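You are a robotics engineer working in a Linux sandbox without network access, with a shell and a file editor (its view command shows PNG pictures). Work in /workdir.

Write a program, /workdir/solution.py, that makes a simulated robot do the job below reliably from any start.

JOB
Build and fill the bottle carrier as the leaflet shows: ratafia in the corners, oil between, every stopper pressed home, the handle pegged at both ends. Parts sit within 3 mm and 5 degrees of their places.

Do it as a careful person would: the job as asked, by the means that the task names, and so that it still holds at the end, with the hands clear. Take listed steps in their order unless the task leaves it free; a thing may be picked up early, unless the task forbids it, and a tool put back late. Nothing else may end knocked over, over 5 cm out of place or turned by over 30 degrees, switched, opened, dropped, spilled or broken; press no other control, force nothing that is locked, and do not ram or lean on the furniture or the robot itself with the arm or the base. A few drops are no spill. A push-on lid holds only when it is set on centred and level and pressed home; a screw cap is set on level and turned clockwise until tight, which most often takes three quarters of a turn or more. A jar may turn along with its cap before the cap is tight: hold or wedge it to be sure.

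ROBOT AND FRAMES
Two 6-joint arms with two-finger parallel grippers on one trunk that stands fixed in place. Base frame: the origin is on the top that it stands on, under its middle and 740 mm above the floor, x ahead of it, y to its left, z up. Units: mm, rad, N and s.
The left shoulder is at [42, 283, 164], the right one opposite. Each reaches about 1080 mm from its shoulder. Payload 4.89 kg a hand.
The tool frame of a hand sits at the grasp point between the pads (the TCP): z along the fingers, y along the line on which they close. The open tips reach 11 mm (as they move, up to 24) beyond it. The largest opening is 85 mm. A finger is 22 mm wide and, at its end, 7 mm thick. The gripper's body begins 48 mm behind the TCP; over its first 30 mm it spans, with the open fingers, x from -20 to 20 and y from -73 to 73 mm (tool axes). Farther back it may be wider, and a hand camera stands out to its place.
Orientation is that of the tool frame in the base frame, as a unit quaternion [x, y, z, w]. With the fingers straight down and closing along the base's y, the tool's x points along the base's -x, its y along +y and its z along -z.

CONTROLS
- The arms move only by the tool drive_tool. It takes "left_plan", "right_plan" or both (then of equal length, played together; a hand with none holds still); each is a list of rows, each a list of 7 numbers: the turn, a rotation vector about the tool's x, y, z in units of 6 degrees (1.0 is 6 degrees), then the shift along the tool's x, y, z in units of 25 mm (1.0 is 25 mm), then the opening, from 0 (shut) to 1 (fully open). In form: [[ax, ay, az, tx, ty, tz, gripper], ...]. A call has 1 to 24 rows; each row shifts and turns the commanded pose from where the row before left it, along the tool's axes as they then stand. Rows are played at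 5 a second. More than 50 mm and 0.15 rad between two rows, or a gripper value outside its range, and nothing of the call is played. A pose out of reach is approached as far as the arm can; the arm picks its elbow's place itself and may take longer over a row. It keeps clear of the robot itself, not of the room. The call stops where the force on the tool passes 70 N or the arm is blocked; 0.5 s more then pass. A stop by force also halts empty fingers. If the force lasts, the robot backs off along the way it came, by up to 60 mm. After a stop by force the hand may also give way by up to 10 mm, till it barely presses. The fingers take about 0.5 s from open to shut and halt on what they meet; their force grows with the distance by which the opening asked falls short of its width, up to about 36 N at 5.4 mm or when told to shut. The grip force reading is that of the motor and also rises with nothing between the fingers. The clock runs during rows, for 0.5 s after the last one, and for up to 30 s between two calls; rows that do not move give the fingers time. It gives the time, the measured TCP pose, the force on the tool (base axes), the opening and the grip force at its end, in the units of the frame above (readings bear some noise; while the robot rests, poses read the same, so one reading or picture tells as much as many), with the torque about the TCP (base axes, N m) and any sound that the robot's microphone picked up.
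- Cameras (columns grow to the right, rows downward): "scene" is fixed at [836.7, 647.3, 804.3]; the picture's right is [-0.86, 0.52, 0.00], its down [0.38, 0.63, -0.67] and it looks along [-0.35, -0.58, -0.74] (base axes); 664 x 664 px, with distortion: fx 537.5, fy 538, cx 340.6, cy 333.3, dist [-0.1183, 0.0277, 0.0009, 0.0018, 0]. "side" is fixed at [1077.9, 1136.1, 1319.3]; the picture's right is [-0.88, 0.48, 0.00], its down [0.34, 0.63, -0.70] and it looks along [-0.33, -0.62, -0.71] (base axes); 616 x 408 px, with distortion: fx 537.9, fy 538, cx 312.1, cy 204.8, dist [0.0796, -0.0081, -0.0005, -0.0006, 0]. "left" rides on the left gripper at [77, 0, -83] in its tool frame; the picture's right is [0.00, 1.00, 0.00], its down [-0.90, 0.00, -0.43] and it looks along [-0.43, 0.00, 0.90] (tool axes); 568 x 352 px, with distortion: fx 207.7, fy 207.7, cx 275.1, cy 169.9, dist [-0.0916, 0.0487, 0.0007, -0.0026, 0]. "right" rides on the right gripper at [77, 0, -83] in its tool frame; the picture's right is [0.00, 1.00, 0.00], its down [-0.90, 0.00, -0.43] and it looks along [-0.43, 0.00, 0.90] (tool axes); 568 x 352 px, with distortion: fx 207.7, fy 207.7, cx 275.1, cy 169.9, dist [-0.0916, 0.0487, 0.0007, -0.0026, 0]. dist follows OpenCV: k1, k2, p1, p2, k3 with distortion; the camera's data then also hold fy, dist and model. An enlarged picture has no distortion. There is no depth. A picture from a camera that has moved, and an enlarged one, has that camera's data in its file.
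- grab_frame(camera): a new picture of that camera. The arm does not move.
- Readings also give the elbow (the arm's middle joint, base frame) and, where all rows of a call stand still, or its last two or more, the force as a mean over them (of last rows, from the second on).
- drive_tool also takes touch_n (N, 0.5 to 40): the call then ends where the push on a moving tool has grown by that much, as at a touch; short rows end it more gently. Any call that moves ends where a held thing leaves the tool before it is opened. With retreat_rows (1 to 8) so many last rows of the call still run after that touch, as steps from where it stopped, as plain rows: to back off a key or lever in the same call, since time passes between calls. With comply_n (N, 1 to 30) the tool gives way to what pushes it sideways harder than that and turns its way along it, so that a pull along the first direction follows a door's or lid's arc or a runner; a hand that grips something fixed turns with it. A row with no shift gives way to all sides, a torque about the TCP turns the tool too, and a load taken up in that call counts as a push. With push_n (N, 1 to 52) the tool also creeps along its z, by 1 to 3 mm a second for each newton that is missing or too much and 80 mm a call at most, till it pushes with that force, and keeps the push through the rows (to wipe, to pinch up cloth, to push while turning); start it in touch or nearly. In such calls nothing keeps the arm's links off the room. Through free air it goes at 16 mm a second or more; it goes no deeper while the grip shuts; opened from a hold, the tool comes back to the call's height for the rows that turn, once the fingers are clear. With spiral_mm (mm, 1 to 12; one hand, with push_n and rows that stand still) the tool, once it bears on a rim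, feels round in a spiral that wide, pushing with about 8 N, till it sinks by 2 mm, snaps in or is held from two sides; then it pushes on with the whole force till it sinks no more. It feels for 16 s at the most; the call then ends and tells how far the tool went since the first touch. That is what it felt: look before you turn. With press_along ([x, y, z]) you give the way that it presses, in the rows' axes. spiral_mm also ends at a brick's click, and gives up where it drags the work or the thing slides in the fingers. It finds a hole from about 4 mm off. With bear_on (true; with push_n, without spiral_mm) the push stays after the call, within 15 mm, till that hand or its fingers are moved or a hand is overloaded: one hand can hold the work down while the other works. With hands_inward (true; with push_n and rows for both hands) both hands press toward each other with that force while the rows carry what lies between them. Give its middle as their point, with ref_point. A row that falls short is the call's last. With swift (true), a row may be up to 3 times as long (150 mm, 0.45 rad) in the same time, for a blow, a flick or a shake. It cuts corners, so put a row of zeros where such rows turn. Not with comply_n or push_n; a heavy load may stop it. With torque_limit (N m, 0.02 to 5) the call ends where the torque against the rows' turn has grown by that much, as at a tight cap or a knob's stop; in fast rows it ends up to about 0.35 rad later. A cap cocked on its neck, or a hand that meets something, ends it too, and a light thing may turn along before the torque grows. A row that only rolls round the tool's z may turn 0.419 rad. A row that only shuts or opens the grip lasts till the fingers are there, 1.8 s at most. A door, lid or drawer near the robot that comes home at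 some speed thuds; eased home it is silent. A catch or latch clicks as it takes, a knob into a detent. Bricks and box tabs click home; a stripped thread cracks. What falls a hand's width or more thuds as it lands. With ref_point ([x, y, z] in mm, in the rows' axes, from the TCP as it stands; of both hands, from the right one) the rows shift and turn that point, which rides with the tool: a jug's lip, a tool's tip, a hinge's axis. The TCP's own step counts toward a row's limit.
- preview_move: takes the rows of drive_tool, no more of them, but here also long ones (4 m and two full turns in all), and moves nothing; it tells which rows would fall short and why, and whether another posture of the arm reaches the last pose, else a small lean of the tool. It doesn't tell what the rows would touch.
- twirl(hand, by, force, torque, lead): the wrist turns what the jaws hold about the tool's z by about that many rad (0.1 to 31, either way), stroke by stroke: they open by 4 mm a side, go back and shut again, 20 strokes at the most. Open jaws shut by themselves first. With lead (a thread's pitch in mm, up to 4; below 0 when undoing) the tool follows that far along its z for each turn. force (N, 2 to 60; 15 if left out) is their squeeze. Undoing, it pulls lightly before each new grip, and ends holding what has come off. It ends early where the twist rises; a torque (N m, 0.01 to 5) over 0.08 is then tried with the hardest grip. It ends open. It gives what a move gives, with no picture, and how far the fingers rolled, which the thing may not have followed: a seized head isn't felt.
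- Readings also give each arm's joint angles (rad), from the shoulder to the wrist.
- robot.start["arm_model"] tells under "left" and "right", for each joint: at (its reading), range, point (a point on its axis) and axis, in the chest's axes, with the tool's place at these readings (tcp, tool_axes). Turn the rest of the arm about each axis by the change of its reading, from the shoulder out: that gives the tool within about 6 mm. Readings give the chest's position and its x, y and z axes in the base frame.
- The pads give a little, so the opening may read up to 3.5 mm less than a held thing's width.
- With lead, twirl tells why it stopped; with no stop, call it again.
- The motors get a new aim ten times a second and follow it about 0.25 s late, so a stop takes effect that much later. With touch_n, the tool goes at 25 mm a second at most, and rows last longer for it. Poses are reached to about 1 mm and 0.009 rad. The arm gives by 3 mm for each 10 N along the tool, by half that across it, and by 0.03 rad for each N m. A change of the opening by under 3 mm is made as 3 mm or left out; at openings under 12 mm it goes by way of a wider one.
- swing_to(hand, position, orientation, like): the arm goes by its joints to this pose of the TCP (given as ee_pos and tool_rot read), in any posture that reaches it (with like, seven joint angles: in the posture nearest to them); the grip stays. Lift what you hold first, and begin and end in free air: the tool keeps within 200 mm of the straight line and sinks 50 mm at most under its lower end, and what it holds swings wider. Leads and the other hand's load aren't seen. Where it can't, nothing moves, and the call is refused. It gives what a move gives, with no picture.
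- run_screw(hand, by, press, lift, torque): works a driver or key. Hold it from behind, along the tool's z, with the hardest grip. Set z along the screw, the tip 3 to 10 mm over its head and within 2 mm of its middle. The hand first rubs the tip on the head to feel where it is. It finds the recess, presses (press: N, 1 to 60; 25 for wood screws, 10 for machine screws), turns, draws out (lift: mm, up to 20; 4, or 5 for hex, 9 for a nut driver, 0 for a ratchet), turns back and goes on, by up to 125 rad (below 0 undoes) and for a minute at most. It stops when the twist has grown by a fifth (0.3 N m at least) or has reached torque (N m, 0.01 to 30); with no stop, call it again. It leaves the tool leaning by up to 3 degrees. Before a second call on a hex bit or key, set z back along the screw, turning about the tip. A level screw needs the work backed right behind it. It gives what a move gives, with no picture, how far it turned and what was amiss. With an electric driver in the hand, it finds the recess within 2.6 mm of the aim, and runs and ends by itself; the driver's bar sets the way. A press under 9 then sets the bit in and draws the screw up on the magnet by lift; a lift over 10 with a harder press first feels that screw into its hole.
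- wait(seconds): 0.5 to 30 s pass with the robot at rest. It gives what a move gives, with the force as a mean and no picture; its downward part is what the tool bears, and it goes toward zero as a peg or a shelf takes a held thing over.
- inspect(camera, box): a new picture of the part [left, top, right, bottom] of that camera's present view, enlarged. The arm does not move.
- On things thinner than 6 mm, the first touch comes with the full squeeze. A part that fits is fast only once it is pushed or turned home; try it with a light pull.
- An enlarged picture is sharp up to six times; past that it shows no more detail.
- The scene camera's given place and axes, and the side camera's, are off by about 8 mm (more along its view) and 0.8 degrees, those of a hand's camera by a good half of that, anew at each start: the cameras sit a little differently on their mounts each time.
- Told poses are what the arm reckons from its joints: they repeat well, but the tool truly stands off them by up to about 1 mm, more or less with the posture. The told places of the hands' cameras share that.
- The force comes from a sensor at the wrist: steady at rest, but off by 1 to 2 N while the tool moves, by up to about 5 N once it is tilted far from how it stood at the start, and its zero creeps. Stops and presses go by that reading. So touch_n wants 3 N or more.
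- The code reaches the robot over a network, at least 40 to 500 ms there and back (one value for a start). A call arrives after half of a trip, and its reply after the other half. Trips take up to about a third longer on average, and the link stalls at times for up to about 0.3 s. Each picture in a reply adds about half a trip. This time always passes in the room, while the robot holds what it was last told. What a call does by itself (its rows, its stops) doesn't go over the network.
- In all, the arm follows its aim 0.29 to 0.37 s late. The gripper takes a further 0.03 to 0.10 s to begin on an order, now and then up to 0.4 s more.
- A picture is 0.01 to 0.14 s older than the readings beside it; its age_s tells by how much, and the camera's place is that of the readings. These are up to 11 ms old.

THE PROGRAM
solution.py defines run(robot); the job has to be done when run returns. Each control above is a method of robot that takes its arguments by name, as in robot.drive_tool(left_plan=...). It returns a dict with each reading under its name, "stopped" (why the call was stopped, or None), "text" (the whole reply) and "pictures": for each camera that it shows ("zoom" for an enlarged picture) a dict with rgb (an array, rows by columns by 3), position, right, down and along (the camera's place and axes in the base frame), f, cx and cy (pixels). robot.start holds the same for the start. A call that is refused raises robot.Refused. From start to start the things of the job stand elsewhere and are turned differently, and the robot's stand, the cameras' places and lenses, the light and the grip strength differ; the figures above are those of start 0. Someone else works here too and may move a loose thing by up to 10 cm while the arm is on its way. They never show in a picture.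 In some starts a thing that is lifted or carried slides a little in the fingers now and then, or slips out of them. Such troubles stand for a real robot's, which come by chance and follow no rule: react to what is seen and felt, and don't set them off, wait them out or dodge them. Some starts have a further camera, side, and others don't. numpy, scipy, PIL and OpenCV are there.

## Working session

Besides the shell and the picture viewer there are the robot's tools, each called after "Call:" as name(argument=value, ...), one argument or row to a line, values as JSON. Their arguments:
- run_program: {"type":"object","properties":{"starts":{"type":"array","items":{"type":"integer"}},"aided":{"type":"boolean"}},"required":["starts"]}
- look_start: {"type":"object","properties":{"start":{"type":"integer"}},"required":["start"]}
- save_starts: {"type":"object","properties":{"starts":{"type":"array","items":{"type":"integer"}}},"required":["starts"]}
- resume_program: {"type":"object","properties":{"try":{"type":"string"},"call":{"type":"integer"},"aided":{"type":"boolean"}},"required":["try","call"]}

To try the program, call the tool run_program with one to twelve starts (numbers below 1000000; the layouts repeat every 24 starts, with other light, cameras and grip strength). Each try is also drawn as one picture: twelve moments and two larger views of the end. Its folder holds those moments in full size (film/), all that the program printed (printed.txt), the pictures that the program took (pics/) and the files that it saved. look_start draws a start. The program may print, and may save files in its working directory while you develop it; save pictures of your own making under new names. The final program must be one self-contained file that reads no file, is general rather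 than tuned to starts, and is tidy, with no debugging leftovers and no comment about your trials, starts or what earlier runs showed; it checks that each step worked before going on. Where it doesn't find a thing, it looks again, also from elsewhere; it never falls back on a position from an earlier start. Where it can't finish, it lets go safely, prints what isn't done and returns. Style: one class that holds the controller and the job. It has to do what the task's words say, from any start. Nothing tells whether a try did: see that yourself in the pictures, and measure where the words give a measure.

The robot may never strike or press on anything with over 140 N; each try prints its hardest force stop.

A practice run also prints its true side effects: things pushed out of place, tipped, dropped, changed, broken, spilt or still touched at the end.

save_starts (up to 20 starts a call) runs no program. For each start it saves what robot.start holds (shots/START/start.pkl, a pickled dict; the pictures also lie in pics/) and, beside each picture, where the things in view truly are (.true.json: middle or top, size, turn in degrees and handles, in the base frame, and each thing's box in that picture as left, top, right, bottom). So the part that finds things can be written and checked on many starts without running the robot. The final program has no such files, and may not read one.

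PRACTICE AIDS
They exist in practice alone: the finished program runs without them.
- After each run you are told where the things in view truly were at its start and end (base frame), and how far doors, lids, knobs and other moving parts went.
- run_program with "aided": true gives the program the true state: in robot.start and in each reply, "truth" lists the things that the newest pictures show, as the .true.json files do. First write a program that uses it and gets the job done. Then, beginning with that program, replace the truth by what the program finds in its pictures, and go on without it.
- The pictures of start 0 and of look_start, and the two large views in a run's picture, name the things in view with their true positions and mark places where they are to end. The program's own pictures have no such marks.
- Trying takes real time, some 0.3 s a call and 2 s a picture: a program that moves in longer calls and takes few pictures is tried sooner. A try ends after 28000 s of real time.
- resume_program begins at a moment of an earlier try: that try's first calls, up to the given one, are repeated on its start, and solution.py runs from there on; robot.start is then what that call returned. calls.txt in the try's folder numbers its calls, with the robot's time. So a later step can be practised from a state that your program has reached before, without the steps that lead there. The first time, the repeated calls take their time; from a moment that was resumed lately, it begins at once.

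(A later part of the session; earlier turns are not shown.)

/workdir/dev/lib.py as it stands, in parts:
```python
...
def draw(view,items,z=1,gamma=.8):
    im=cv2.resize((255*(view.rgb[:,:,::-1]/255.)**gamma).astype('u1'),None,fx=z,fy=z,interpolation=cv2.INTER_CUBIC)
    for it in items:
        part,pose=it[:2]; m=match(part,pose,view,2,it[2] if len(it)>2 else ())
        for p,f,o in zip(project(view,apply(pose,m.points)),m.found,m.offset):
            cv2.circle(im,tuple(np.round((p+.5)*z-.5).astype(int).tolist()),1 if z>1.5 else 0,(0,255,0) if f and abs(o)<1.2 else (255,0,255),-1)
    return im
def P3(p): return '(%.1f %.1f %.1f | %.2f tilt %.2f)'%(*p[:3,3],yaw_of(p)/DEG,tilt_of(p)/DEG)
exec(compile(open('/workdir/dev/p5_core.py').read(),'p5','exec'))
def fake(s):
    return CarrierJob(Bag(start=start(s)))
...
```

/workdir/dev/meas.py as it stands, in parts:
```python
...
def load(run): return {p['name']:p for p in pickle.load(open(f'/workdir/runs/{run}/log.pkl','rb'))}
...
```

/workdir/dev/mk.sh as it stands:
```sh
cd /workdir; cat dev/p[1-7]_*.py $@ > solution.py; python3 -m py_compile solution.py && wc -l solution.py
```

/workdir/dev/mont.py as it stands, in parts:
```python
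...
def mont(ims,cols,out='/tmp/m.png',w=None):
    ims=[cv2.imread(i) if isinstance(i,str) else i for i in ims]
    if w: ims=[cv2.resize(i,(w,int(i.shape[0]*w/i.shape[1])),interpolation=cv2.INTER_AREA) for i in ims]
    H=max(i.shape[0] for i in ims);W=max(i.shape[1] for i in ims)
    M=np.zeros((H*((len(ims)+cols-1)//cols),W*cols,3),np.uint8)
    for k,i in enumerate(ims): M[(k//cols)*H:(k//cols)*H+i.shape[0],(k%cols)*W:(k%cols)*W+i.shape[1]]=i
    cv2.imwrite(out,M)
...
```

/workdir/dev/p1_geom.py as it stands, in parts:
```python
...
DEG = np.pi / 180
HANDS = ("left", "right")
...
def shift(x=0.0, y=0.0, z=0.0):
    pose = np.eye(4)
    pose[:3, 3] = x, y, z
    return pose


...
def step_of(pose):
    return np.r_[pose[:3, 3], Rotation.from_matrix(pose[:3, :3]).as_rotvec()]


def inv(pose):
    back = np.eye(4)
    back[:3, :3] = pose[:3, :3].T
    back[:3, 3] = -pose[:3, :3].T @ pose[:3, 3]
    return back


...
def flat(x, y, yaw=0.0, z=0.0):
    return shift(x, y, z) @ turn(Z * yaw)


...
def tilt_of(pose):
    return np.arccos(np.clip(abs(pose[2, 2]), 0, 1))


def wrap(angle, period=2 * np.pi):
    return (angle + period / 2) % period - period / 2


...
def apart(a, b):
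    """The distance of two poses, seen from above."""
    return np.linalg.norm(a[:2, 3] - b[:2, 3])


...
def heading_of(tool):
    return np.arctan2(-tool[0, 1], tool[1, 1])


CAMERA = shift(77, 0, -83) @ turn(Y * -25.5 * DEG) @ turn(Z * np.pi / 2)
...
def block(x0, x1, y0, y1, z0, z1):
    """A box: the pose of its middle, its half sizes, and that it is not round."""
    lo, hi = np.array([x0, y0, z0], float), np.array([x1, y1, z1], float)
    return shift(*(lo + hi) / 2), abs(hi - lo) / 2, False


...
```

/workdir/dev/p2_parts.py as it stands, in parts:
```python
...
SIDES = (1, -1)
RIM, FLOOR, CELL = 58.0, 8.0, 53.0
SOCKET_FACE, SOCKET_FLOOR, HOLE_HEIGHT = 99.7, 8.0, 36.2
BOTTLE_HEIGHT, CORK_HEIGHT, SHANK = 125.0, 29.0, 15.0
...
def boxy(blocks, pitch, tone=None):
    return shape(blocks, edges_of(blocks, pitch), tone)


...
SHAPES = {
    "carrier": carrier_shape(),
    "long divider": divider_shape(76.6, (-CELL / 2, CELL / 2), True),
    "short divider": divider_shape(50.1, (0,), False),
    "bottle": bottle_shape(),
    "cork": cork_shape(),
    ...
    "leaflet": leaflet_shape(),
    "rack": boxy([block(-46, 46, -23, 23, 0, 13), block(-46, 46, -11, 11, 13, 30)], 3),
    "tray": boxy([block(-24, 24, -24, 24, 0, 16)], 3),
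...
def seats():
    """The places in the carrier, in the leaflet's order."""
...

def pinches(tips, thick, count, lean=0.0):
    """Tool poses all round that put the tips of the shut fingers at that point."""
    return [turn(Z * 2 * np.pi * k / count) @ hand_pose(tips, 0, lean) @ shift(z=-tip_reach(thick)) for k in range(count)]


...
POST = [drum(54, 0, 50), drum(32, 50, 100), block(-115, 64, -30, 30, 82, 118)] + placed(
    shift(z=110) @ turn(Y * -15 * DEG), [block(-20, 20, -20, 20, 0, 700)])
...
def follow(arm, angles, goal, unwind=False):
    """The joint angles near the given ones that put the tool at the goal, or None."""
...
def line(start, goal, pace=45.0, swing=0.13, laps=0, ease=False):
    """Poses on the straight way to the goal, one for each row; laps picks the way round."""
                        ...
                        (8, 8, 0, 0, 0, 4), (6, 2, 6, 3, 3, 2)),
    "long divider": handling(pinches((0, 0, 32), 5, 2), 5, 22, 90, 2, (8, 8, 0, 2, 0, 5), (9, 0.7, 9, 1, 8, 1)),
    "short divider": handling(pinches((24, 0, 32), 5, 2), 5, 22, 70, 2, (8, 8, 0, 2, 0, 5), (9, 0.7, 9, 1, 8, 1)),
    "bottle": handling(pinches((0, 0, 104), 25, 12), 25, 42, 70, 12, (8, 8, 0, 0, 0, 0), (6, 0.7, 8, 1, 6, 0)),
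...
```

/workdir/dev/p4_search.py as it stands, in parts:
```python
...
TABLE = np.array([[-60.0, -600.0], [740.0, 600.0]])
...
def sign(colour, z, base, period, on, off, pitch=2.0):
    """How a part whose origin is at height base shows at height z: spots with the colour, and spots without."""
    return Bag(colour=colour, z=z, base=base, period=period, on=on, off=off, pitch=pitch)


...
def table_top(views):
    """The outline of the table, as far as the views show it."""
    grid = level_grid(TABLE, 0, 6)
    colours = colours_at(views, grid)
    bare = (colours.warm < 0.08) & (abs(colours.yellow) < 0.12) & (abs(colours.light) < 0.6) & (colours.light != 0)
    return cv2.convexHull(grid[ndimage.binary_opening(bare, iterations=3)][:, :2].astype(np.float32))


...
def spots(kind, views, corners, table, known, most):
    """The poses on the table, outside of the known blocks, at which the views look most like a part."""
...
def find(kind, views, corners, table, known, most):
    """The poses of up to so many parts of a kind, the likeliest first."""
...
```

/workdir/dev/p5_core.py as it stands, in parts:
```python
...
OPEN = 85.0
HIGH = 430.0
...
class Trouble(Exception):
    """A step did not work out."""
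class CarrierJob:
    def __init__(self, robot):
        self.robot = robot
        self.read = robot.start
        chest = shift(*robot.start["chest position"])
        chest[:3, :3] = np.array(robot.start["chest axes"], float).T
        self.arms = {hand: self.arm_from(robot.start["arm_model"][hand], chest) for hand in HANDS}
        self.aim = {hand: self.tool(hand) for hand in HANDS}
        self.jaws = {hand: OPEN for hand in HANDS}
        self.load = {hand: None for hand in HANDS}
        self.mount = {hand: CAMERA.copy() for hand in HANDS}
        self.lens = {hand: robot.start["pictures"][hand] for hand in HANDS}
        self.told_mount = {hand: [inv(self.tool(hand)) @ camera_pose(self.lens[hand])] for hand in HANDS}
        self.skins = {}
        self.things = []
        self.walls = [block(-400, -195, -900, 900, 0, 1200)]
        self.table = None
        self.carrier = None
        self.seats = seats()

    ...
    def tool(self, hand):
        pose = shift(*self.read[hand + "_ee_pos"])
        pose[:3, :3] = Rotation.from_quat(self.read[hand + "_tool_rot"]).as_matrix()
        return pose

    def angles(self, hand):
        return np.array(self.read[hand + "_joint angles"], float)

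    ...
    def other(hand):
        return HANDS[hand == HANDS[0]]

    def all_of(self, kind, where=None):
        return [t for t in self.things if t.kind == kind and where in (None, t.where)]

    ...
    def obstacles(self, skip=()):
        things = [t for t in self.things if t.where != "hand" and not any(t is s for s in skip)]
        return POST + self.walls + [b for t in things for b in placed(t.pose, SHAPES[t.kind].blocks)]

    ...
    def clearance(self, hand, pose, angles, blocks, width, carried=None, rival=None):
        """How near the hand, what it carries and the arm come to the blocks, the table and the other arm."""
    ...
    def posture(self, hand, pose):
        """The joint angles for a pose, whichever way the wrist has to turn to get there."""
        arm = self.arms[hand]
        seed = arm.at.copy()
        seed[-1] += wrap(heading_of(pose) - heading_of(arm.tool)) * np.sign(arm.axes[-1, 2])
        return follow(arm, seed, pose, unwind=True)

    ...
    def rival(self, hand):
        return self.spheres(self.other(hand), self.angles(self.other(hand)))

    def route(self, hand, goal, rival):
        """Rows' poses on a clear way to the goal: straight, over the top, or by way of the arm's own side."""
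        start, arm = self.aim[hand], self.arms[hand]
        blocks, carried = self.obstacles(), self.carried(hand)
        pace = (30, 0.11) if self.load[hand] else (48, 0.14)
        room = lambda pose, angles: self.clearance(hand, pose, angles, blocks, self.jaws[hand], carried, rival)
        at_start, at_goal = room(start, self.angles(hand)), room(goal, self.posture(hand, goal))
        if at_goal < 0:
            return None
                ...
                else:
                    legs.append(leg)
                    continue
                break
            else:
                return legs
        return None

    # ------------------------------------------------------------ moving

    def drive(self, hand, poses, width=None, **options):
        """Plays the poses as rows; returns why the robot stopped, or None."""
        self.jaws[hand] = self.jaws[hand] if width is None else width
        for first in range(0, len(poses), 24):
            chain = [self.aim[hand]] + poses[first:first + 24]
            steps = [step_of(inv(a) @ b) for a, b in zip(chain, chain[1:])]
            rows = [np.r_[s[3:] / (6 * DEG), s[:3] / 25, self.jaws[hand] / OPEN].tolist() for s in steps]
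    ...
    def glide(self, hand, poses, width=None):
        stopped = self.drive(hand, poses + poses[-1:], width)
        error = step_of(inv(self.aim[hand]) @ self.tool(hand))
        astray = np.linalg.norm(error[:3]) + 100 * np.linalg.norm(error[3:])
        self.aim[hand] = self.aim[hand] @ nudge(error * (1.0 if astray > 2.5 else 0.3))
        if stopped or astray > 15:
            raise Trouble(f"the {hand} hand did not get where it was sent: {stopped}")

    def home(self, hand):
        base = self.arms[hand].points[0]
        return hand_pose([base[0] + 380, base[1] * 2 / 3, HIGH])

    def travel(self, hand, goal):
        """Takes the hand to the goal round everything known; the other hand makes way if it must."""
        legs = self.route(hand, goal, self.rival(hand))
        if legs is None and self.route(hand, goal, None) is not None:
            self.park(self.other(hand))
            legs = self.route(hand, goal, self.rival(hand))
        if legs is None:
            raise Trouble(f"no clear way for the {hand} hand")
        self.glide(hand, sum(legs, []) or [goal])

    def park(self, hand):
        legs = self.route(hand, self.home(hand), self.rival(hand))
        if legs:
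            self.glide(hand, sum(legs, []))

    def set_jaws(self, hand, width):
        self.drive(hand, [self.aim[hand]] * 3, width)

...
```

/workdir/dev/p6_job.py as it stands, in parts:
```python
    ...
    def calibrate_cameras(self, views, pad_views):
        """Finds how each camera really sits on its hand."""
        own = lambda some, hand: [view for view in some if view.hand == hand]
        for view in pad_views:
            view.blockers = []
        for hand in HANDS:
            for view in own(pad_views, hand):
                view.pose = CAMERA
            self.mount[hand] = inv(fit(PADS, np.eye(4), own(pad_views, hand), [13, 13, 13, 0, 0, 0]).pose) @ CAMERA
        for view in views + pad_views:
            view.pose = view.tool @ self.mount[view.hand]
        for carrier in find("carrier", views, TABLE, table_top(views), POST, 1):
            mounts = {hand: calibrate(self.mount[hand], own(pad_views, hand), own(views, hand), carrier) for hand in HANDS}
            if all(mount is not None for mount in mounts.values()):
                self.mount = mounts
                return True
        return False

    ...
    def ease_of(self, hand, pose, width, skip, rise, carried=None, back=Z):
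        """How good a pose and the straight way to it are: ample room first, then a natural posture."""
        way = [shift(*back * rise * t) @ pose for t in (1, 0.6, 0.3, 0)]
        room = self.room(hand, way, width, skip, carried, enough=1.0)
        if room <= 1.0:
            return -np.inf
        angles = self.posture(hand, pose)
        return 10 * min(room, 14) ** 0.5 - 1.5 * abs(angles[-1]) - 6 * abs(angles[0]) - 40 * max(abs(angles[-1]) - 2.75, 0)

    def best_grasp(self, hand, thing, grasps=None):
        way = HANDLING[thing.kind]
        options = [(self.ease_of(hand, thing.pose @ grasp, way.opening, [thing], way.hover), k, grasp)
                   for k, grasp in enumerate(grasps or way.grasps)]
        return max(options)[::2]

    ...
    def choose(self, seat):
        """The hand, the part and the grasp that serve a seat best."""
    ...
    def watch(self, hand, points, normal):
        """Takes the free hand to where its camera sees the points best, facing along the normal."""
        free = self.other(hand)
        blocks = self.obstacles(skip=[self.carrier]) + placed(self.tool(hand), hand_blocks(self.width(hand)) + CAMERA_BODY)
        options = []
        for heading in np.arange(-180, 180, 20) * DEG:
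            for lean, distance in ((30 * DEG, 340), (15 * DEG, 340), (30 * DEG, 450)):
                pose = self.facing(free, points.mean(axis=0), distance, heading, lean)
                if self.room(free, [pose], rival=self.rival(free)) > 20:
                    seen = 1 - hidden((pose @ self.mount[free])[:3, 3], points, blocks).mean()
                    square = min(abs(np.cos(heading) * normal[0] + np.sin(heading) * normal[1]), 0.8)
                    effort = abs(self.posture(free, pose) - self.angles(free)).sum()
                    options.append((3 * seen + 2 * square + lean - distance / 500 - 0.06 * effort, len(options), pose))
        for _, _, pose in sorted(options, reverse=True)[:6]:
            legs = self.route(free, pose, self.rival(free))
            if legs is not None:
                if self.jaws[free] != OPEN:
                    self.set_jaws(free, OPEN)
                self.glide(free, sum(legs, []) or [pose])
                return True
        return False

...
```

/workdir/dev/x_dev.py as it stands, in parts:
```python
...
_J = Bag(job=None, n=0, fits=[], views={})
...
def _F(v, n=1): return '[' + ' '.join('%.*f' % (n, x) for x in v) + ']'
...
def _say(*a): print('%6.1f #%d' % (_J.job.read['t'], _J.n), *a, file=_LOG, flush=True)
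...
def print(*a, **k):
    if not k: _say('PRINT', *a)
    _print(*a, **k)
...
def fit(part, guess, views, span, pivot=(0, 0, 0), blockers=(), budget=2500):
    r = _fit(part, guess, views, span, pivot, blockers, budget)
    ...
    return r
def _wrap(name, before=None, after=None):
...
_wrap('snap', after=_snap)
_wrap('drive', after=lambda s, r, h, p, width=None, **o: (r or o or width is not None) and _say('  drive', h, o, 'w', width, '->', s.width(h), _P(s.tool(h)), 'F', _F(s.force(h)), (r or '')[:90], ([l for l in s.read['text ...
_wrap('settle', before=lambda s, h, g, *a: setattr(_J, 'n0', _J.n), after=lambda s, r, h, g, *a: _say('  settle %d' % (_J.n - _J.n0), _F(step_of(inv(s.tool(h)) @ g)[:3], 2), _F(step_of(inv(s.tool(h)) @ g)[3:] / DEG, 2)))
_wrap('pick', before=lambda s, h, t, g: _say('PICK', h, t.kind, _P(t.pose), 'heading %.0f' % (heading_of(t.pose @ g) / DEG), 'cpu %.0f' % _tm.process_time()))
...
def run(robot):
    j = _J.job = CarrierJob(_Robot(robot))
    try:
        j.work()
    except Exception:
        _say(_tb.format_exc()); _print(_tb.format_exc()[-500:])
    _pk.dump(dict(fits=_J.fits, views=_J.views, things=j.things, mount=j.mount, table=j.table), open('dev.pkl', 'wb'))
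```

Call:
run_program(
  starts=[3],
  aided=true,
)

```text
start 3: the program ran to its end; ended at 124 s after 48 calls; force stops 0; side effects: none; picture: runs/009_start3/film.png
truly, at the start (base frame, mm): wooden bottle carrier middle [438.0, 37.0, 29.0], turned 93.0 degrees; long divider middle [365.0, -185.0, 37.0], turned 83.0 degrees; short divider middle [454.0, -196.0, 37.0], turned 83.0 degrees; short divider middle [410.0, -190.0, 37.0], turned 83.0 degrees; small ratafia bottle middle [584.0, -93.0, 63.0], turned -86.0 degrees; small oil bottle middle [519.0, -201.0, 63.0], turned 101.0 degrees; small ratafia bottle middle [532.0, -291.0, 63.0], turned 94.0 degrees; small ratafia bottle middle [498.0, 220.0, 63.0], turned 105.0 degrees; small oil bottle middle [480.0, 348.0, 63.0], turned 89.0 degrees; small ratafia bottle middle [611.0, 246.0, 63.0], turned 83.0 degrees; carrier handle middle [464.0, 475.0, 100.0], turned 178.0 degrees; handle peg middle [615.0, 45.0, 9.0], turned -90.0 degrees; handle peg middle [559.0, 111.0, 9.0], turned -84.0 degrees; cork stopper middle [368.0, 191.0, 21.0], turned 75.0 degrees; cork stopper middle [381.0, 237.0, 21.0], turned 75.0 degrees; cork stopper middle [393.0, 284.0, 21.0], turned 75.0 degrees
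truly, at the end (base frame, mm): wooden bottle carrier middle [438.0, 37.0, 29.0], turned 93.0 degrees; long divider middle [365.0, -185.0, 37.0], turned 83.0 degrees; short divider middle [454.0, -196.0, 37.0], turned 83.0 degrees; short divider middle [410.0, -190.0, 37.0], turned 83.0 degrees; small ratafia bottle middle [584.0, -93.0, 63.0], turned -86.0 degrees; small oil bottle middle [519.0, -201.0, 63.0], turned 101.0 degrees; small ratafia bottle middle [532.0, -291.0, 63.0], turned 94.0 degrees; small ratafia bottle middle [498.0, 220.0, 63.0], turned 105.0 degrees; small oil bottle middle [480.0, 348.0, 63.0], turned 89.0 degrees; small ratafia bottle middle [611.0, 246.0, 63.0], turned 83.0 degrees; carrier handle middle [464.0, 475.0, 100.0], turned 178.0 degrees; handle peg middle [615.0, 45.0, 9.0], turned -90.0 degrees; handle peg middle [559.0, 111.0, 9.0], turned -84.0 degrees; cork stopper middle [368.0, 191.0, 21.0], turned 75.0 degrees; cork stopper middle [381.0, 237.0, 21.0], turned 75.0 degrees; cork stopper middle [393.0, 284.0, 21.0], turned 75.0 degrees
Traceback (most recent call last):
  File "solution.py", line 1441, in run
    j.work()
    ~~~~~~^^
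  File "solution.py", line 1382, in work
    self.survey()
    ~~~~~~~~~~~^^
  File "solution.py", line 1140, in survey
    raise Trouble("the carrier or the leaflet was not found")
<run_path>.Trouble: the carrier or the leaflet was not found
```

```bash
cd /workdir/dev; head -5 ../runs/009_start3/log.txt | cut -c1-300; python3 - <<'E'
s=open('lib.py').read()
s=s.replace("exec(compile(open('/workdir/dev/p5_core.py').read(),'p5','exec'))","exec(compile(''.join(open(f).read() for f in sorted(glob.glob('/workdir/dev/p[5-7]_*.py'))),'p5','exec'))")
s+='''
def dev(run):
    return pickle.load(open(glob.glob(f'/workdir/runs/{run}*/dev.pkl')[0],'rb'))
def dview(D,i,pose=None):
    p=D['views'][i]
    return Bag(rgb=cv2.imdecode(p['jpg'],1),pose=p['tool']@D['mount'][p['hand']] if pose is None else pose,f=p['f'],centre=p['centre'],blockers=list(p['blockers']),slopes={},hand=p['hand'],tool=p['tool'],id=i)
def show(run,ks,cols=3,z=1,guess=False):
    D=dev(run); ims=[]
    for k in ks:
        f=D['fits'][k]
        for i,pose in f['views']:
            im=draw(dview(D,i,pose),[(SHAPES[f['kind']],f['guess' if guess else 'pose'],f['blockers'])],z); cv2.putText(im,f'fit{k} v{i}',(4,14),0,.5,(0,255,255)); ims.append(im)
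    mont(ims,cols)
'''
open('lib.py','w').write(s)
E
cat > show.py <<'E'
exec(open('/workdir/dev/lib.py').read())
ks=[int(a) for a in sys.argv[2:] if a.isdigit()]
o=dict(a.split('=') for a in sys.argv[2:] if '=' in a)
if 'raw' in o:
    D=dev(sys.argv[1]); mont([draw(dview(D,i),[],float(o.get('z',1))) for i in ks],int(o.get('c',3)))
else: show(sys.argv[1],ks,int(o.get('c',3)),float(o.get('z',1)),'guess' in o)
E
cat > /tmp/a.py <<'E'
exec(open('/workdir/dev/lib.py').read())
D=dev('009'); print(len(D['views']),[step_of(inv(CAMERA)@m) for m in D['mount'].values()])
V=[dview(D,i) for i in D['views'] if D['views'][i]['f']<350]
print(len(V),[P3(v.tool) for v in V])
print([(P3(p),s) for p,s in spots('carrier',V,TABLE,table_top(V),POST,3)])
E
python3 /tmp/a.py
```

```text
 123.9 #48 Traceback (most recent call last):
  File "solution.py", line 1441, in run
    j.work()
    ~~~~~~^^
  File "solution.py", line 1382, in work
24 [array([-0.04, -0.  ,  3.97,  0.  ,  0.  ,  0.  ]), array([-6.46, -5.32, -3.23,  0.  ,  0.  ,  0.  ])]
18 ['(439.5 280.2 429.6 | -60.29 tilt 0.28)', '(439.8 279.6 429.6 | -179.86 tilt 0.04)', '(439.1 279.5 429.9 | 60.12 tilt 0.20)', '(439.6 129.2 429.9 | 1.09 tilt 0.31)', '(439.9 129.7 430.2 | 119.80 tilt 0.18)', '(439.8 129.6 430.0 | -119.99 tilt 0.24)', '(439.9 -280.3 430.0 | 60.03 tilt 0.30)', '(440.3 -279.9 429.7 | 179.96 tilt 0.11)', '(440.3 -279.6 429.9 | -60.21 tilt 0.17)', '(439.6 -130.7 430.1 | -0.88 tilt 0.07)', '(439.9 -130.7 429.8 | -119.92 tilt 0.14)', '(439.7 -129.9 430.1 | 120.22 tilt 0.13)', '(329.9 109.8 430.4 | -89.99 tilt 0.26)', '(330.3 109.8 430.9 | 150.28 tilt 0.25)', '(330.4 109.5 430.6 | 29.81 tilt 0.23)', '(329.3 -110.0 430.5 | 89.95 tilt 0.37)', '(329.6 -109.9 430.2 | -150.03 tilt 0.20)', '(329.7 -109.4 430.0 | -30.06 tilt 0.16)']
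[('(438.0 36.0 0.0 | 91.53 tilt 0.00)', np.float64(0.8583459407091141)), ('(440.0 12.0 0.0 | 91.53 tilt 0.00)', np.float64(0.4444069042801857)), ('(412.0 62.0 0.0 | 3.05 tilt 0.00)', np.float64(0.41620175540447235))]
```

```bash
cd /workdir/dev; cat > /tmp/a.py <<'E'
exec(open('/workdir/dev/lib.py').read())
D=dev('009')
V=[dview(D,i) for i in D['views'] if D['views'][i]['f']<350]; P=[dview(D,i) for i in D['views'] if D['views'][i]['f']>350]
C=flat(438,37,93*DEG)
for v in V[:12]:
    r=fit(SHAPES['carrier'],C,[v],[12,12,0,0,0,.07]); print(r.count,round(r.share,2),P3(r.pose),len(v.blockers))
print(find('carrier',V,TABLE,table_top(V),POST,1))
E
python3 /tmp/a.py
```

```text
216 0.93 (436.1 34.9 0.0 | 92.64 tilt 0.00) 53
458 0.8 (437.5 44.2 0.0 | 92.63 tilt 0.00) 53
523 0.93 (442.4 37.2 0.0 | 92.57 tilt 0.00) 53
460 0.82 (439.9 33.9 0.0 | 92.67 tilt 0.00) 53
480 0.92 (441.2 41.1 0.0 | 92.57 tilt 0.00) 53
467 0.89 (434.7 38.7 0.0 | 92.67 tilt 0.00) 53
115 0.93 (439.2 40.0 0.0 | 91.85 tilt 0.00) 53
499 0.94 (437.2 36.7 0.0 | 92.35 tilt 0.00) 53
316 0.86 (441.6 36.5 0.0 | 92.47 tilt 0.00) 53
433 0.78 (440.5 39.3 0.0 | 92.36 tilt 0.00) 53
549 0.96 (438.8 35.5 0.0 | 92.56 tilt 0.00) 53
317 0.91 (437.0 39.4 0.0 | 92.23 tilt 0.00) 53
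[]
```

```bash
cd /workdir/dev; sed -i 's/for carrier in find("carrier", views, TABLE, table_top(views), POST, 1):/for carrier, _ in spots("carrier", views, TABLE, table_top(views), POST, 2):/' p6_job.py; sh mk.sh dev/x_dev.py
```

```text
1444 solution.py
```

Call:
run_program(
  starts=[3],
  aided=true,
)

```text
start 3: the program ran to its end; ended at 212 s after 92 calls; force stops 0; side effects: none; picture: runs/010_start3/film.png
truly, at the start (base frame, mm): wooden bottle carrier middle [438.0, 37.0, 29.0], turned 93.0 degrees; long divider middle [365.0, -185.0, 37.0], turned 83.0 degrees; short divider middle [454.0, -196.0, 37.0], turned 83.0 degrees; short divider middle [410.0, -190.0, 37.0], turned 83.0 degrees; small ratafia bottle middle [584.0, -93.0, 63.0], turned -86.0 degrees; small oil bottle middle [519.0, -201.0, 63.0], turned 101.0 degrees; small ratafia bottle middle [532.0, -291.0, 63.0], turned 94.0 degrees; small ratafia bottle middle [498.0, 220.0, 63.0], turned 105.0 degrees; small oil bottle middle [480.0, 348.0, 63.0], turned 89.0 degrees; small ratafia bottle middle [611.0, 246.0, 63.0], turned 83.0 degrees; carrier handle middle [464.0, 475.0, 100.0], turned 178.0 degrees; handle peg middle [615.0, 45.0, 9.0], turned -90.0 degrees; handle peg middle [559.0, 111.0, 9.0], turned -84.0 degrees; cork stopper middle [368.0, 191.0, 21.0], turned 75.0 degrees; cork stopper middle [381.0, 237.0, 21.0], turned 75.0 degrees; cork stopper middle [393.0, 284.0, 21.0], turned 75.0 degrees
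truly, at the end (base frame, mm): wooden bottle carrier middle [439.0, 37.0, 29.0], turned 93.0 degrees; long divider middle [439.0, 38.0, 31.0], turned 93.0 degrees; short divider middle [454.0, -196.0, 37.0], turned 83.0 degrees; short divider middle [438.0, 64.0, 31.0], turned 2.0 degrees; small ratafia bottle middle [584.0, -93.0, 63.0], turned -86.0 degrees; small oil bottle middle [519.0, -201.0, 63.0], turned 101.0 degrees; small ratafia bottle middle [532.0, -291.0, 63.0], turned 94.0 degrees; small ratafia bottle middle [498.0, 220.0, 63.0], turned 105.0 degrees; small oil bottle middle [480.0, 348.0, 63.0], turned 89.0 degrees; small ratafia bottle middle [611.0, 246.0, 63.0], turned 83.0 degrees; carrier handle middle [464.0, 475.0, 100.0], turned 178.0 degrees; handle peg middle [615.0, 45.0, 9.0], turned -90.0 degrees; handle peg middle [559.0, 111.0, 9.0], turned -84.0 degrees; cork stopper middle [368.0, 191.0, 21.0], turned 75.0 degrees; cork stopper middle [381.0, 237.0, 21.0], turned 75.0 degrees; cork stopper middle [393.0, 284.0, 21.0], turned 75.0 degrees
Traceback (most recent call last):
  File "solution.py", line 1441, in run
    j.work()
    ~~~~~~^^
  File "solution.py", line 1384, in work
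    self.fill(seat)
    ~~~~~~~~~^^^^^^
  File "solution.py", line 1372, in fill
    raise Trouble(f"no {seat.kind} can be reached")
<run_path>.Trouble: no short divider can be reached
```

```bash
cd /workdir; cut -c1-900 runs/010_start3/log.txt | head -70
```

```text
  76.3 #34 STOCK True leafle(297.3 -59.9 0.0|6.9 t0.0) carrie(438.3 38.0 0.0|92.6 t0.0) handle(464.4 474.8 12.0|178.4 t0.0) long d(364.9 -183.9 12.0|82.8 t0.0) short (409.2 -189.4 12.0|82.9 t0.0) short (454.3 -195.2 12.0|82.8 t0.0) cork(367.9 191.4 6.0|0.0 t0.0) cork(392.9 283.7 6.0|0.0 t0.0) cork(380.4 237.5 6.0|0.0 t0.0) cork(334.1 250.3 6.0|0.0 t0.0) cork(321.3 203.8 6.0|0.0 t0.0) cork(346.4 296.6 6.0|0.0 t0.0) bottle(610.9 245.7 0.0|0.0 t0.0) bottle(584.1 -93.1 0.0|0.0 t0.0) bottle(532.3 -290.0 0.0|0.0 t0.0) bottle(497.4 220.4 0.0|0.0 t0.0) bottle(480.4 348.2 0.0|0.0 t0.0) bottle(519.7 -200.0 0.0|0.0 t0.0) peg(614.5 34.9 9.0|89.8 t0.0) peg(559.6 101.3 9.0|95.3 t0.0)
  76.3 #34 PICK right long divider (364.9 -183.9 12.0|82.8 t0.0) heading 83 cpu 24
 100.2 #35   drive right {} w 22 -> 21.9 (440.4 -280.1 429.7|180.0 t0.2) F [-0.1 0.2 0.2]  
 106.1 #37   fit0 long divider [18] sh 0.75 n 253 d [-0.3 -0.2 -0.0] [-0.6 0.0 -0.1] (365.1 -184.2 12.0|82.7 t0.6)
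 110.5 #39   settle 1 [-0.21 0.31 -0.16] [0.04 -0.05 -0.01]
 112.9 #40   drive right {'touch_n': 6} w None -> 21.9 (363.8 -184.0 67.8|-97.3 t0.6) F [0.4 0.0 0.6]  
 118.4 #44   settle 4 [0.01 -0.33 -0.35] [0.04 -0.05 -0.01]
 120.2 #45   drive right {} w 0 -> 4.8 (364.2 -184.2 67.8|-97.3 t0.6) F [0.1 -0.4 0.6]  
 137.6 #50   watch True (574.5 85.3 285.8|20.1 t29.9)
 137.6 #52   fit1 carrier [19] sh 0.93 n 362 d [-0.7 -0.2 0.0] [0.0 0.0 -0.0] (438.6 37.3 0.0|92.6 t0.0)
 137.6 #53   fit2 carrier [21] sh 0.79 n 325 d [-0.0 0.0 -0.4] [0.1 -0.0 -0.0] (438.5 37.3 -0.4|92.5 t0.1)
 137.6 #53   fit3 long divider [20, 21] sh 0.73 n 428 d [-0.6 -0.3 1.2] [0.0 -0.3 -0.1] (438.6 38.0 81.7|92.4 t0.5)
 141.6 #56   fit4 carrier [22] sh 0.97 n 344 d [-0.1 0.0 0.0] [0.0 0.0 0.0] (438.6 37.2 0.0|92.6 t0.0)
 141.6 #57   fit5 carrier [24] sh 0.78 n 310 d [0.0 0.1 -0.3] [0.1 0.0 -0.1] (438.4 37.3 -0.3|92.5 t0.1)
 141.6 #57   fit6 long divider [23, 24] sh 0.80 n 460 d [-0.0 -0.1 -0.3] [0.7 0.2 0.1] (438.2 37.7 64.8|92.6 t0.9)
 150.5 #62   settle 5 [0.38 0.33 0.10] [0.20 -0.23 0.02]
 152.7 #63   drive right {'touch_n': 4} w None -> 4.8 (438.3 38.2 107.9|-87.4 t0.6) F [-0.3 0.5 0.3]  
 156.5 #64   drive right {'touch_n': 7} w None -> 4.8 (438.7 38.3 61.6|-87.4 t0.6) F [-0.8 0.4 0.9] stopped in row 13 (right hand): the force on the tool changed by as much as was asked; the 
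 156.5 #64   short -1.30
 158.3 #65   drive right {} w 17 -> 16.8 (438.7 38.3 61.6|-87.4 t0.6) F [-0.5 0.3 0.2]  
 161.1 #66 PICK right short divider (409.2 -189.4 12.0|82.9 t0.0) heading 83 cpu 26
 163.1 #67   drive right {} w 22 -> 21.9 (437.7 37.9 131.3|-87.4 t0.6) F [-0.5 -0.1 -0.1]  
 167.6 #69   fit7 short divider [25] sh 0.78 n 142 d [-0.8 -0.7 0.0] [-0.4 0.0 -0.3] (409.8 -190.3 12.0|82.5 t0.4)
 170.4 #70   settle 0 [0.01 -0.26 0.14] [-0.10 0.03 0.17]
 172.7 #71   drive right {'touch_n': 6} w None -> 21.9 (412.5 -166.3 68.0|-97.3 t0.5) F [-0.7 0.7 0.3]  
 172.7 #71   settle 0 [0.13 -0.08 -0.16] [-0.10 0.03 0.17]
 174.5 #72   drive right {} w 0 -> 4.8 (412.5 -166.3 68.1|-97.3 t0.6) F [-0.9 0.2 0.2]  
 188.2 #76   watch True (511.8 186.9 285.9|60.2 t30.1)
 188.2 #78   fit8 carrier [26] sh 0.95 n 508 d [0.5 0.3 0.0] [0.0 0.0 0.1] (438.2 37.7 0.0|92.6 t0.0)
 188.2 #79   fit9 carrier [28] sh 0.80 n 359 d [-0.6 -0.6 -0.4] [-0.0 0.0 -0.1] (438.9 37.1 -0.4|92.6 t0.0)
 188.2 #79   fit10 short divider [27, 28] sh 0.87 n 333 d [-0.2 0.0 0.0] [-0.2 1.2 0.3] (436.6 63.2 80.3|3.0 t1.2)
 192.1 #82   fit11 carrier [29] sh 0.86 n 454 d [-0.2 -0.0 0.0] [0.0 0.0 -0.0] (438.2 37.5 0.0|92.6 t0.0)
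 192.1 #83   fit12 carrier [31] sh 0.82 n 352 d [-0.3 -0.6 -0.3] [0.0 0.0 -0.1] (438.8 37.2 -0.3|92.5 t0.0)
 192.1 #83   fit13 short divider [30, 31] sh 0.86 n 323 d [-0.3 0.2 0.3] [-0.3 -0.6 0.2] (437.7 63.6 65.1|2.6 t0.5)
 201.1 #88   settle 5 [0.46 0.35 0.47] [-0.17 -0.27 0.03]
 203.3 #89   drive right {'touch_n': 4} w None -> 4.8 (461.9 64.2 107.8|-177.7 t0.4) F [-0.4 0.1 0.2]  
 207.1 #90   drive right {'touch_n': 7} w None -> 4.8 (462.2 64.4 62.0|-177.7 t0.3) F [-0.2 0.2 2.0] stopped in row 13 (right hand): the force on the tool changed by as much as was asked; the 
 207.1 #90   short -1.47
 208.9 #91   drive right {} w 17 -> 16.8 (462.2 64.5 62.0|-177.7 t0.3) F [-0.8 0.3 1.2]  
 211.6 #92 Traceback (most recent call last):
  File "solution.py", line 1441, in run
    j.work()
    ~~~~~~^^
  File "solution.py", line 1384, in work
    self.fill(seat)
    ~~~~~~~~~^^^^^^
  File "solution.py", line 1372, in fill
    raise Trouble(f"no {seat.kind} can be reached")
<run_path>.Trouble: no short divider can be reached
```

```bash
cd /workdir; python3 dev/show.py 010 0 4 6 7 13 c=3 | head; grep -c . runs/010_start3/calls.txt
```

```text
92
```

View /tmp/m.png

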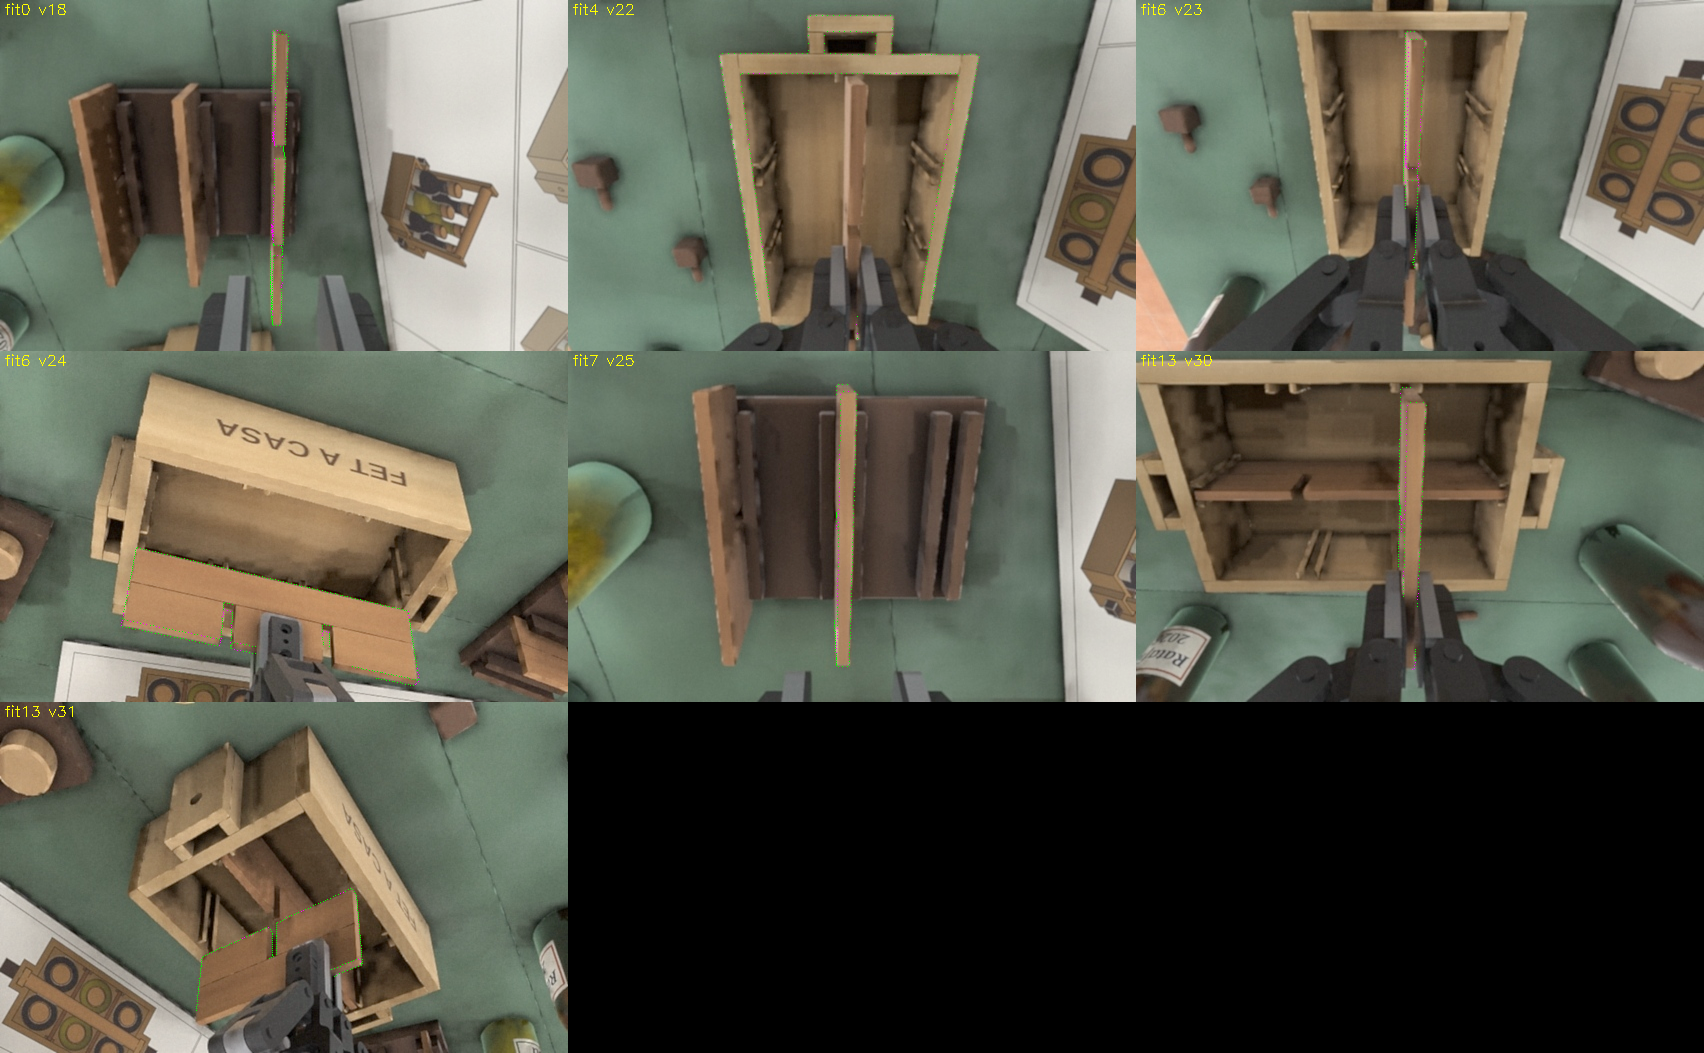

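```bash
cd /workdir/dev; python3 - <<'E'
s=open('p2_parts.py').read()
s=s.replace("RIM, FLOOR, CELL = 58.0, 8.0, 53.0","RIM, FLOOR, CELL = 58.0, 6.0, 53.0").replace("99.7, 8.0, 36.2","99.7, 6.0, 36.2")
s=s.replace('''pinches((0, 0, 32), 5, 2), 5, 22, 90''','''board_pinches((0, 49, -49)), 5, 22, 90''').replace('''pinches((24, 0, 32), 5, 2), 5, 22, 70''','''board_pinches((24, -24)), 5, 22, 70''')
s=s.replace('''def pinches(tips''','''def board_pinches(places):
    return [pose for lean in (0, 15, -15, 28) for x in places for pose in pinches((x, 0, 33), 5, 2, lean * DEG)]


def pinches(tips''')
s=s.replace('''    "rack": boxy([block(-46, 46, -23, 23, 0, 13), block(-46, 46, -11, 11, 13, 30)], 3),''','''    "rack": boxy([block(-46, 46, -23, 23, 0, 12), block(-41, 41, -10, 10, 12, 28)], 3),''')
open('p2_parts.py','w').write(s)
s=open('p6_job.py').read()
s=s.replace("- 40 * max(abs(angles[-1]) - 2.75, 0)","- 40 * max(abs(angles[-1]) - 2.75, 0) - 10 * tilt_of(pose)")
s=s.replace("way.hover), k, grasp)","way.hover) - 0.1 * k * (way.thick < 6), k, grasp)")
open('p6_job.py','w').write(s)
s=open('x_dev.py').read()
s=s.replace("""([l for l in s.read['text'].split('\\n') if 'sound' in l or 'hear' in l] or [''])[0][:80]))""","""''))
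_wrap('drive', after=lambda s, r, *a, **k: [_say('  EXTRA', k, s.read[k]) for k in s.read if k not in _J.job.robot.start])
_wrap('drive', after=lambda s, r, h, *a, **k: getattr(_J, 'g', None) is not None and _J.e.append(_F(step_of(inv(s.tool(h)) @ _J.g)[:3], 1)))""")
s=s.replace("""setattr(_J, 'n0', _J.n), after=lambda s, r, h, g, *a: _say('  settle %d' % (_J.n - _J.n0),""","""vars(_J).update(n0=_J.n, g=g, e=[]), after=lambda s, r, h, g, *a: _say('  settle', ''.join(_J.e[:-1]),""")
open('x_dev.py','w').write(s)
E
sh mk.sh dev/x_dev.py
```

```text
1450 solution.py
```

Call:
run_program(
  starts=[3],
  aided=true,
)

```text
start 3: the program ran to its end; ended at 108 s after 35 calls; force stops 0; side effects: none; picture: runs/011_start3/film.png
truly, at the start (base frame, mm): wooden bottle carrier middle [438.0, 37.0, 29.0], turned 93.0 degrees; long divider middle [365.0, -185.0, 37.0], turned 83.0 degrees; short divider middle [454.0, -196.0, 37.0], turned 83.0 degrees; short divider middle [410.0, -190.0, 37.0], turned 83.0 degrees; small ratafia bottle middle [584.0, -93.0, 63.0], turned -86.0 degrees; small oil bottle middle [519.0, -201.0, 63.0], turned 101.0 degrees; small ratafia bottle middle [532.0, -291.0, 63.0], turned 94.0 degrees; small ratafia bottle middle [498.0, 220.0, 63.0], turned 105.0 degrees; small oil bottle middle [480.0, 348.0, 63.0], turned 89.0 degrees; small ratafia bottle middle [611.0, 246.0, 63.0], turned 83.0 degrees; carrier handle middle [464.0, 475.0, 100.0], turned 178.0 degrees; handle peg middle [615.0, 45.0, 9.0], turned -90.0 degrees; handle peg middle [559.0, 111.0, 9.0], turned -84.0 degrees; cork stopper middle [368.0, 191.0, 21.0], turned 75.0 degrees; cork stopper middle [381.0, 237.0, 21.0], turned 75.0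 degrees; cork stopper middle [393.0, 284.0, 21.0], turned 75.0 degrees
truly, at the end (base frame, mm): wooden bottle carrier middle [438.0, 37.0, 29.0], turned 93.0 degrees; long divider middle [365.0, -185.0, 37.0], turned 83.0 degrees; short divider middle [454.0, -196.0, 37.0], turned 83.0 degrees; short divider middle [410.0, -190.0, 37.0], turned 83.0 degrees; small ratafia bottle middle [584.0, -93.0, 63.0], turned -86.0 degrees; small oil bottle middle [519.0, -201.0, 63.0], turned 101.0 degrees; small ratafia bottle middle [532.0, -291.0, 63.0], turned 94.0 degrees; small ratafia bottle middle [498.0, 220.0, 63.0], turned 105.0 degrees; small oil bottle middle [480.0, 348.0, 63.0], turned 89.0 degrees; small ratafia bottle middle [611.0, 246.0, 63.0], turned 83.0 degrees; carrier handle middle [464.0, 475.0, 100.0], turned 178.0 degrees; handle peg middle [615.0, 45.0, 9.0], turned -90.0 degrees; handle peg middle [559.0, 111.0, 9.0], turned -84.0 degrees; cork stopper middle [368.0, 191.0, 21.0], turned 75.0 degrees; cork stopper middle [381.0, 237.0, 21.0], turned 75.0 degrees; cork stopper middle [393.0, 284.0, 21.0], turned 75.0 degrees
~~~~^^^^^^
  File "solution.py", line 1378, in fill
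    self.pick(hand, thing, grasp)
    ~~~~~~~~~^^^^^^^^^^^^^^^^^^^^
  File "solution.py", line 1428, in new
    r = old(s, *a, **k)
  File "solution.py", line 1228, in pick
    self.travel(hand, shift(z=way.hover) @ thing.pose @ grasp)
    ~~~~~~~~~~~^^^^^^^^^^^^^^^^^^^^^^^^^^^^^^^^^^^^^^^^^^^^^^^
  File "solution.py", line 995, in travel
    raise Trouble(f"no clear way for the {hand} hand")
<run_path>.Trouble: no clear way for the right hand
```

```bash
cd /workdir/dev; python3 - <<'E'
s=open('x_dev.py').read()
s=s.replace("table=j.table)","table=j.table, job={k: v for k, v in vars(j).items() if k not in ('robot', 'skins')})")
open('x_dev.py','w').write(s)
s=open('lib.py').read()
s+='''
def restore(run):
    D=dev(run); j=CarrierJob.__new__(CarrierJob); vars(j).update(D['job']); j.skins={}; return j
'''
open('lib.py','w').write(s)
E
grep PICK ../runs/011_start3/log.txt; cat > /tmp/a.py <<'E'
exec(open('/workdir/dev/lib.py').read())
D=dev('011'); j=fake(3); j.things=D['things']; j.carrier=j.all_of('carrier')[0]
for h in HANDS:
    j.aim[h]=j.home(h); j.read[h+'_joint angles']=j.posture(h,j.home(h))
h,t,g=j.choose(j.seats[0]); goal=shift(z=90)@t.pose@g; j.jaws[h]=22
print(h,P3(goal),heading_of(goal)/DEG,j.posture(h,goal))
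old=j.clearance
def cl(hand,pose,angles,*a):
    r=old(hand,pose,angles,*a); 
    if r<15: print(P3(pose),angles,r)
    return r
j.clearance=cl
print(j.route(h,goal,None) is None)
E
python3 /tmp/a.py | head -30
```

```text
  76.2 #34 PICK right long divider (365.2 -184.1 12.0|82.7 t0.0) heading 83 cpu 31
right (359.0 -232.7 159.2 | -97.25 tilt 0.00) 82.74597417767662 [ 0.17 -0.31  0.    2.32  2.01  1.57 -1.27]
(359.0 -232.7 419.6 | -97.25 tilt 0.00) [ 0.17 -0.37  0.    1.68  1.31  1.57 -1.27] 14.769171564855355
(359.0 -232.7 385.7 | -97.25 tilt 0.00) [ 0.17 -0.38  0.    1.78  1.39  1.57 -1.27] 8.02526877501549
(359.0 -232.7 419.6 | -97.25 tilt 0.00) [ 0.17 -0.37  0.    1.68  1.31  1.57 -1.27] 14.769171564855355
(359.0 -232.7 385.7 | -97.25 tilt 0.00) [ 0.17 -0.38  0.    1.78  1.39  1.57 -1.27] 8.02526877501549
True
```

```bash
cd /workdir/dev; python3 - <<'E'
s=open('p5_core.py').read()
a=s.index('    def route('); b=s.index('    # ------------------------------------------------------------ moving')
s=s[:a]+'''    def ways(self, hand, goal):
        """Corner poses of ways to the goal, the shortest first. Longer stretches pass above the bottles."""
        start, carried = self.aim[hand], self.carried(hand)
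        at = lambda pose, z: shift(z=z - pose[2, 3]) @ pose
        floor = (apart(start, goal) > 40) * (150 + (25 if carried is None else max(25, carried[:, 2].max())))
        heights = [z for z in (start[2, 3], goal[2, 3], floor + 1, 220, 290, 360, HIGH, HIGH + 70) if z > max(floor, 60)]
        heights.sort(key=lambda z: abs(z - start[2, 3]) + abs(z - goal[2, 3]) - z / 100)
        ways = [[start, at(start, max(start[2, 3], floor)), at(goal, max(goal[2, 3], floor)), goal]]
        ways += [[start, at(start, z), at(goal, z), goal] for z in heights]
        return ways + [[start, at(start, z), at(self.home(hand), z), at(goal, z), goal] for z in heights if z > 280]

    def rows_along(self, hand, way):
        """The pose and the joint angles for each row of a way; the angles are None where it is out of reach."""
        arm, angles = self.arms[hand], self.angles(hand)
        pace = (30, 0.11) if self.load[hand] else (48, 0.14)
        for a, b in zip(way, way[1:]):
            end = self.posture(hand, b)
            if end is None:
                yield b, None
            if not np.allclose(a, b):
                spin = (end[-1] - angles[-1]) * np.sign(arm.axes[-1, 2])
                laps = round((spin - wrap(heading_of(b) - heading_of(a))) / (2 * np.pi))
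                for pose in line(a, b, *pace, laps=laps, ease=True):
                    angles = follow(arm, angles, pose)
                    yield pose, angles

    def route(self, hand, goal, rival):
        """The rows' poses on a clear way to the goal, or None."""
        start, blocks, carried = self.aim[hand], self.obstacles(), self.carried(hand)
        room = lambda pose, angles: self.clearance(hand, pose, angles, blocks, self.jaws[hand], carried, rival)
        ends = [(start, room(start, self.angles(hand))), (goal, room(goal, self.posture(hand, goal)))]
        if ends[1][1] < 0:
            return None
        for margin in (15, 4):
            for way in self.ways(hand, goal):
                poses = []
                for pose, angles in self.rows_along(hand, way):
                    tight = min(there - 2 + np.linalg.norm(pose[:3, 3] - end[:3, 3]) / 40 for end, there in ends)
                    if angles is None or room(pose, angles) < min(margin, tight):
                        break
                    poses.append(pose)
                else:
                    return poses or [goal]
        return None

'''+s[b:]
s=s.replace('''        legs = self.route(hand, goal, self.rival(hand))
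        if legs is None and self.route(hand, goal, None) is not None:
            self.park(self.other(hand))
            legs = self.route(hand, goal, self.rival(hand))
        if legs is None:
            raise Trouble(f"no clear way for the {hand} hand")
        self.glide(hand, sum(legs, []) or [goal])
''','''        poses = self.route(hand, goal, self.rival(hand))
        if not poses and self.route(hand, goal, None):
            self.park(self.other(hand))
            poses = self.route(hand, goal, self.rival(hand))
        if not poses:
            raise Trouble(f"no clear way for the {hand} hand")
        self.glide(hand, poses)
''')
s=s.replace('''        legs = self.route(hand, self.home(hand), self.rival(hand))
        if legs:
            self.glide(hand, sum(legs, []))
''','''        poses = self.route(hand, self.home(hand), self.rival(hand))
        if poses and len(poses) > 1:
            self.glide(hand, poses)
''')
s=s.replace("block(-400, -195,","block(-400, -218,")
open('p5_core.py','w').write(s)
s=open('p6_job.py').read()
s=s.replace('''            legs = self.route(free, pose, self.rival(free))
            if legs is not None:
                if self.jaws[free] != OPEN:
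                    self.set_jaws(free, OPEN)
                self.glide(free, sum(legs, []) or [pose])
''','''            poses = self.route(free, pose, self.rival(free))
            if poses:
                self.glide(free, poses)
                if self.jaws[free] != OPEN:
                    self.set_jaws(free, OPEN)
''')
s=s.replace("if self.room(free, [pose], rival=self.rival(free)) > 20:","if self.room(free, [pose], OPEN, rival=self.rival(free)) > 20:")
open('p6_job.py','w').write(s)
E
sh mk.sh dev/x_dev.py
```

```text
1454 solution.py
```

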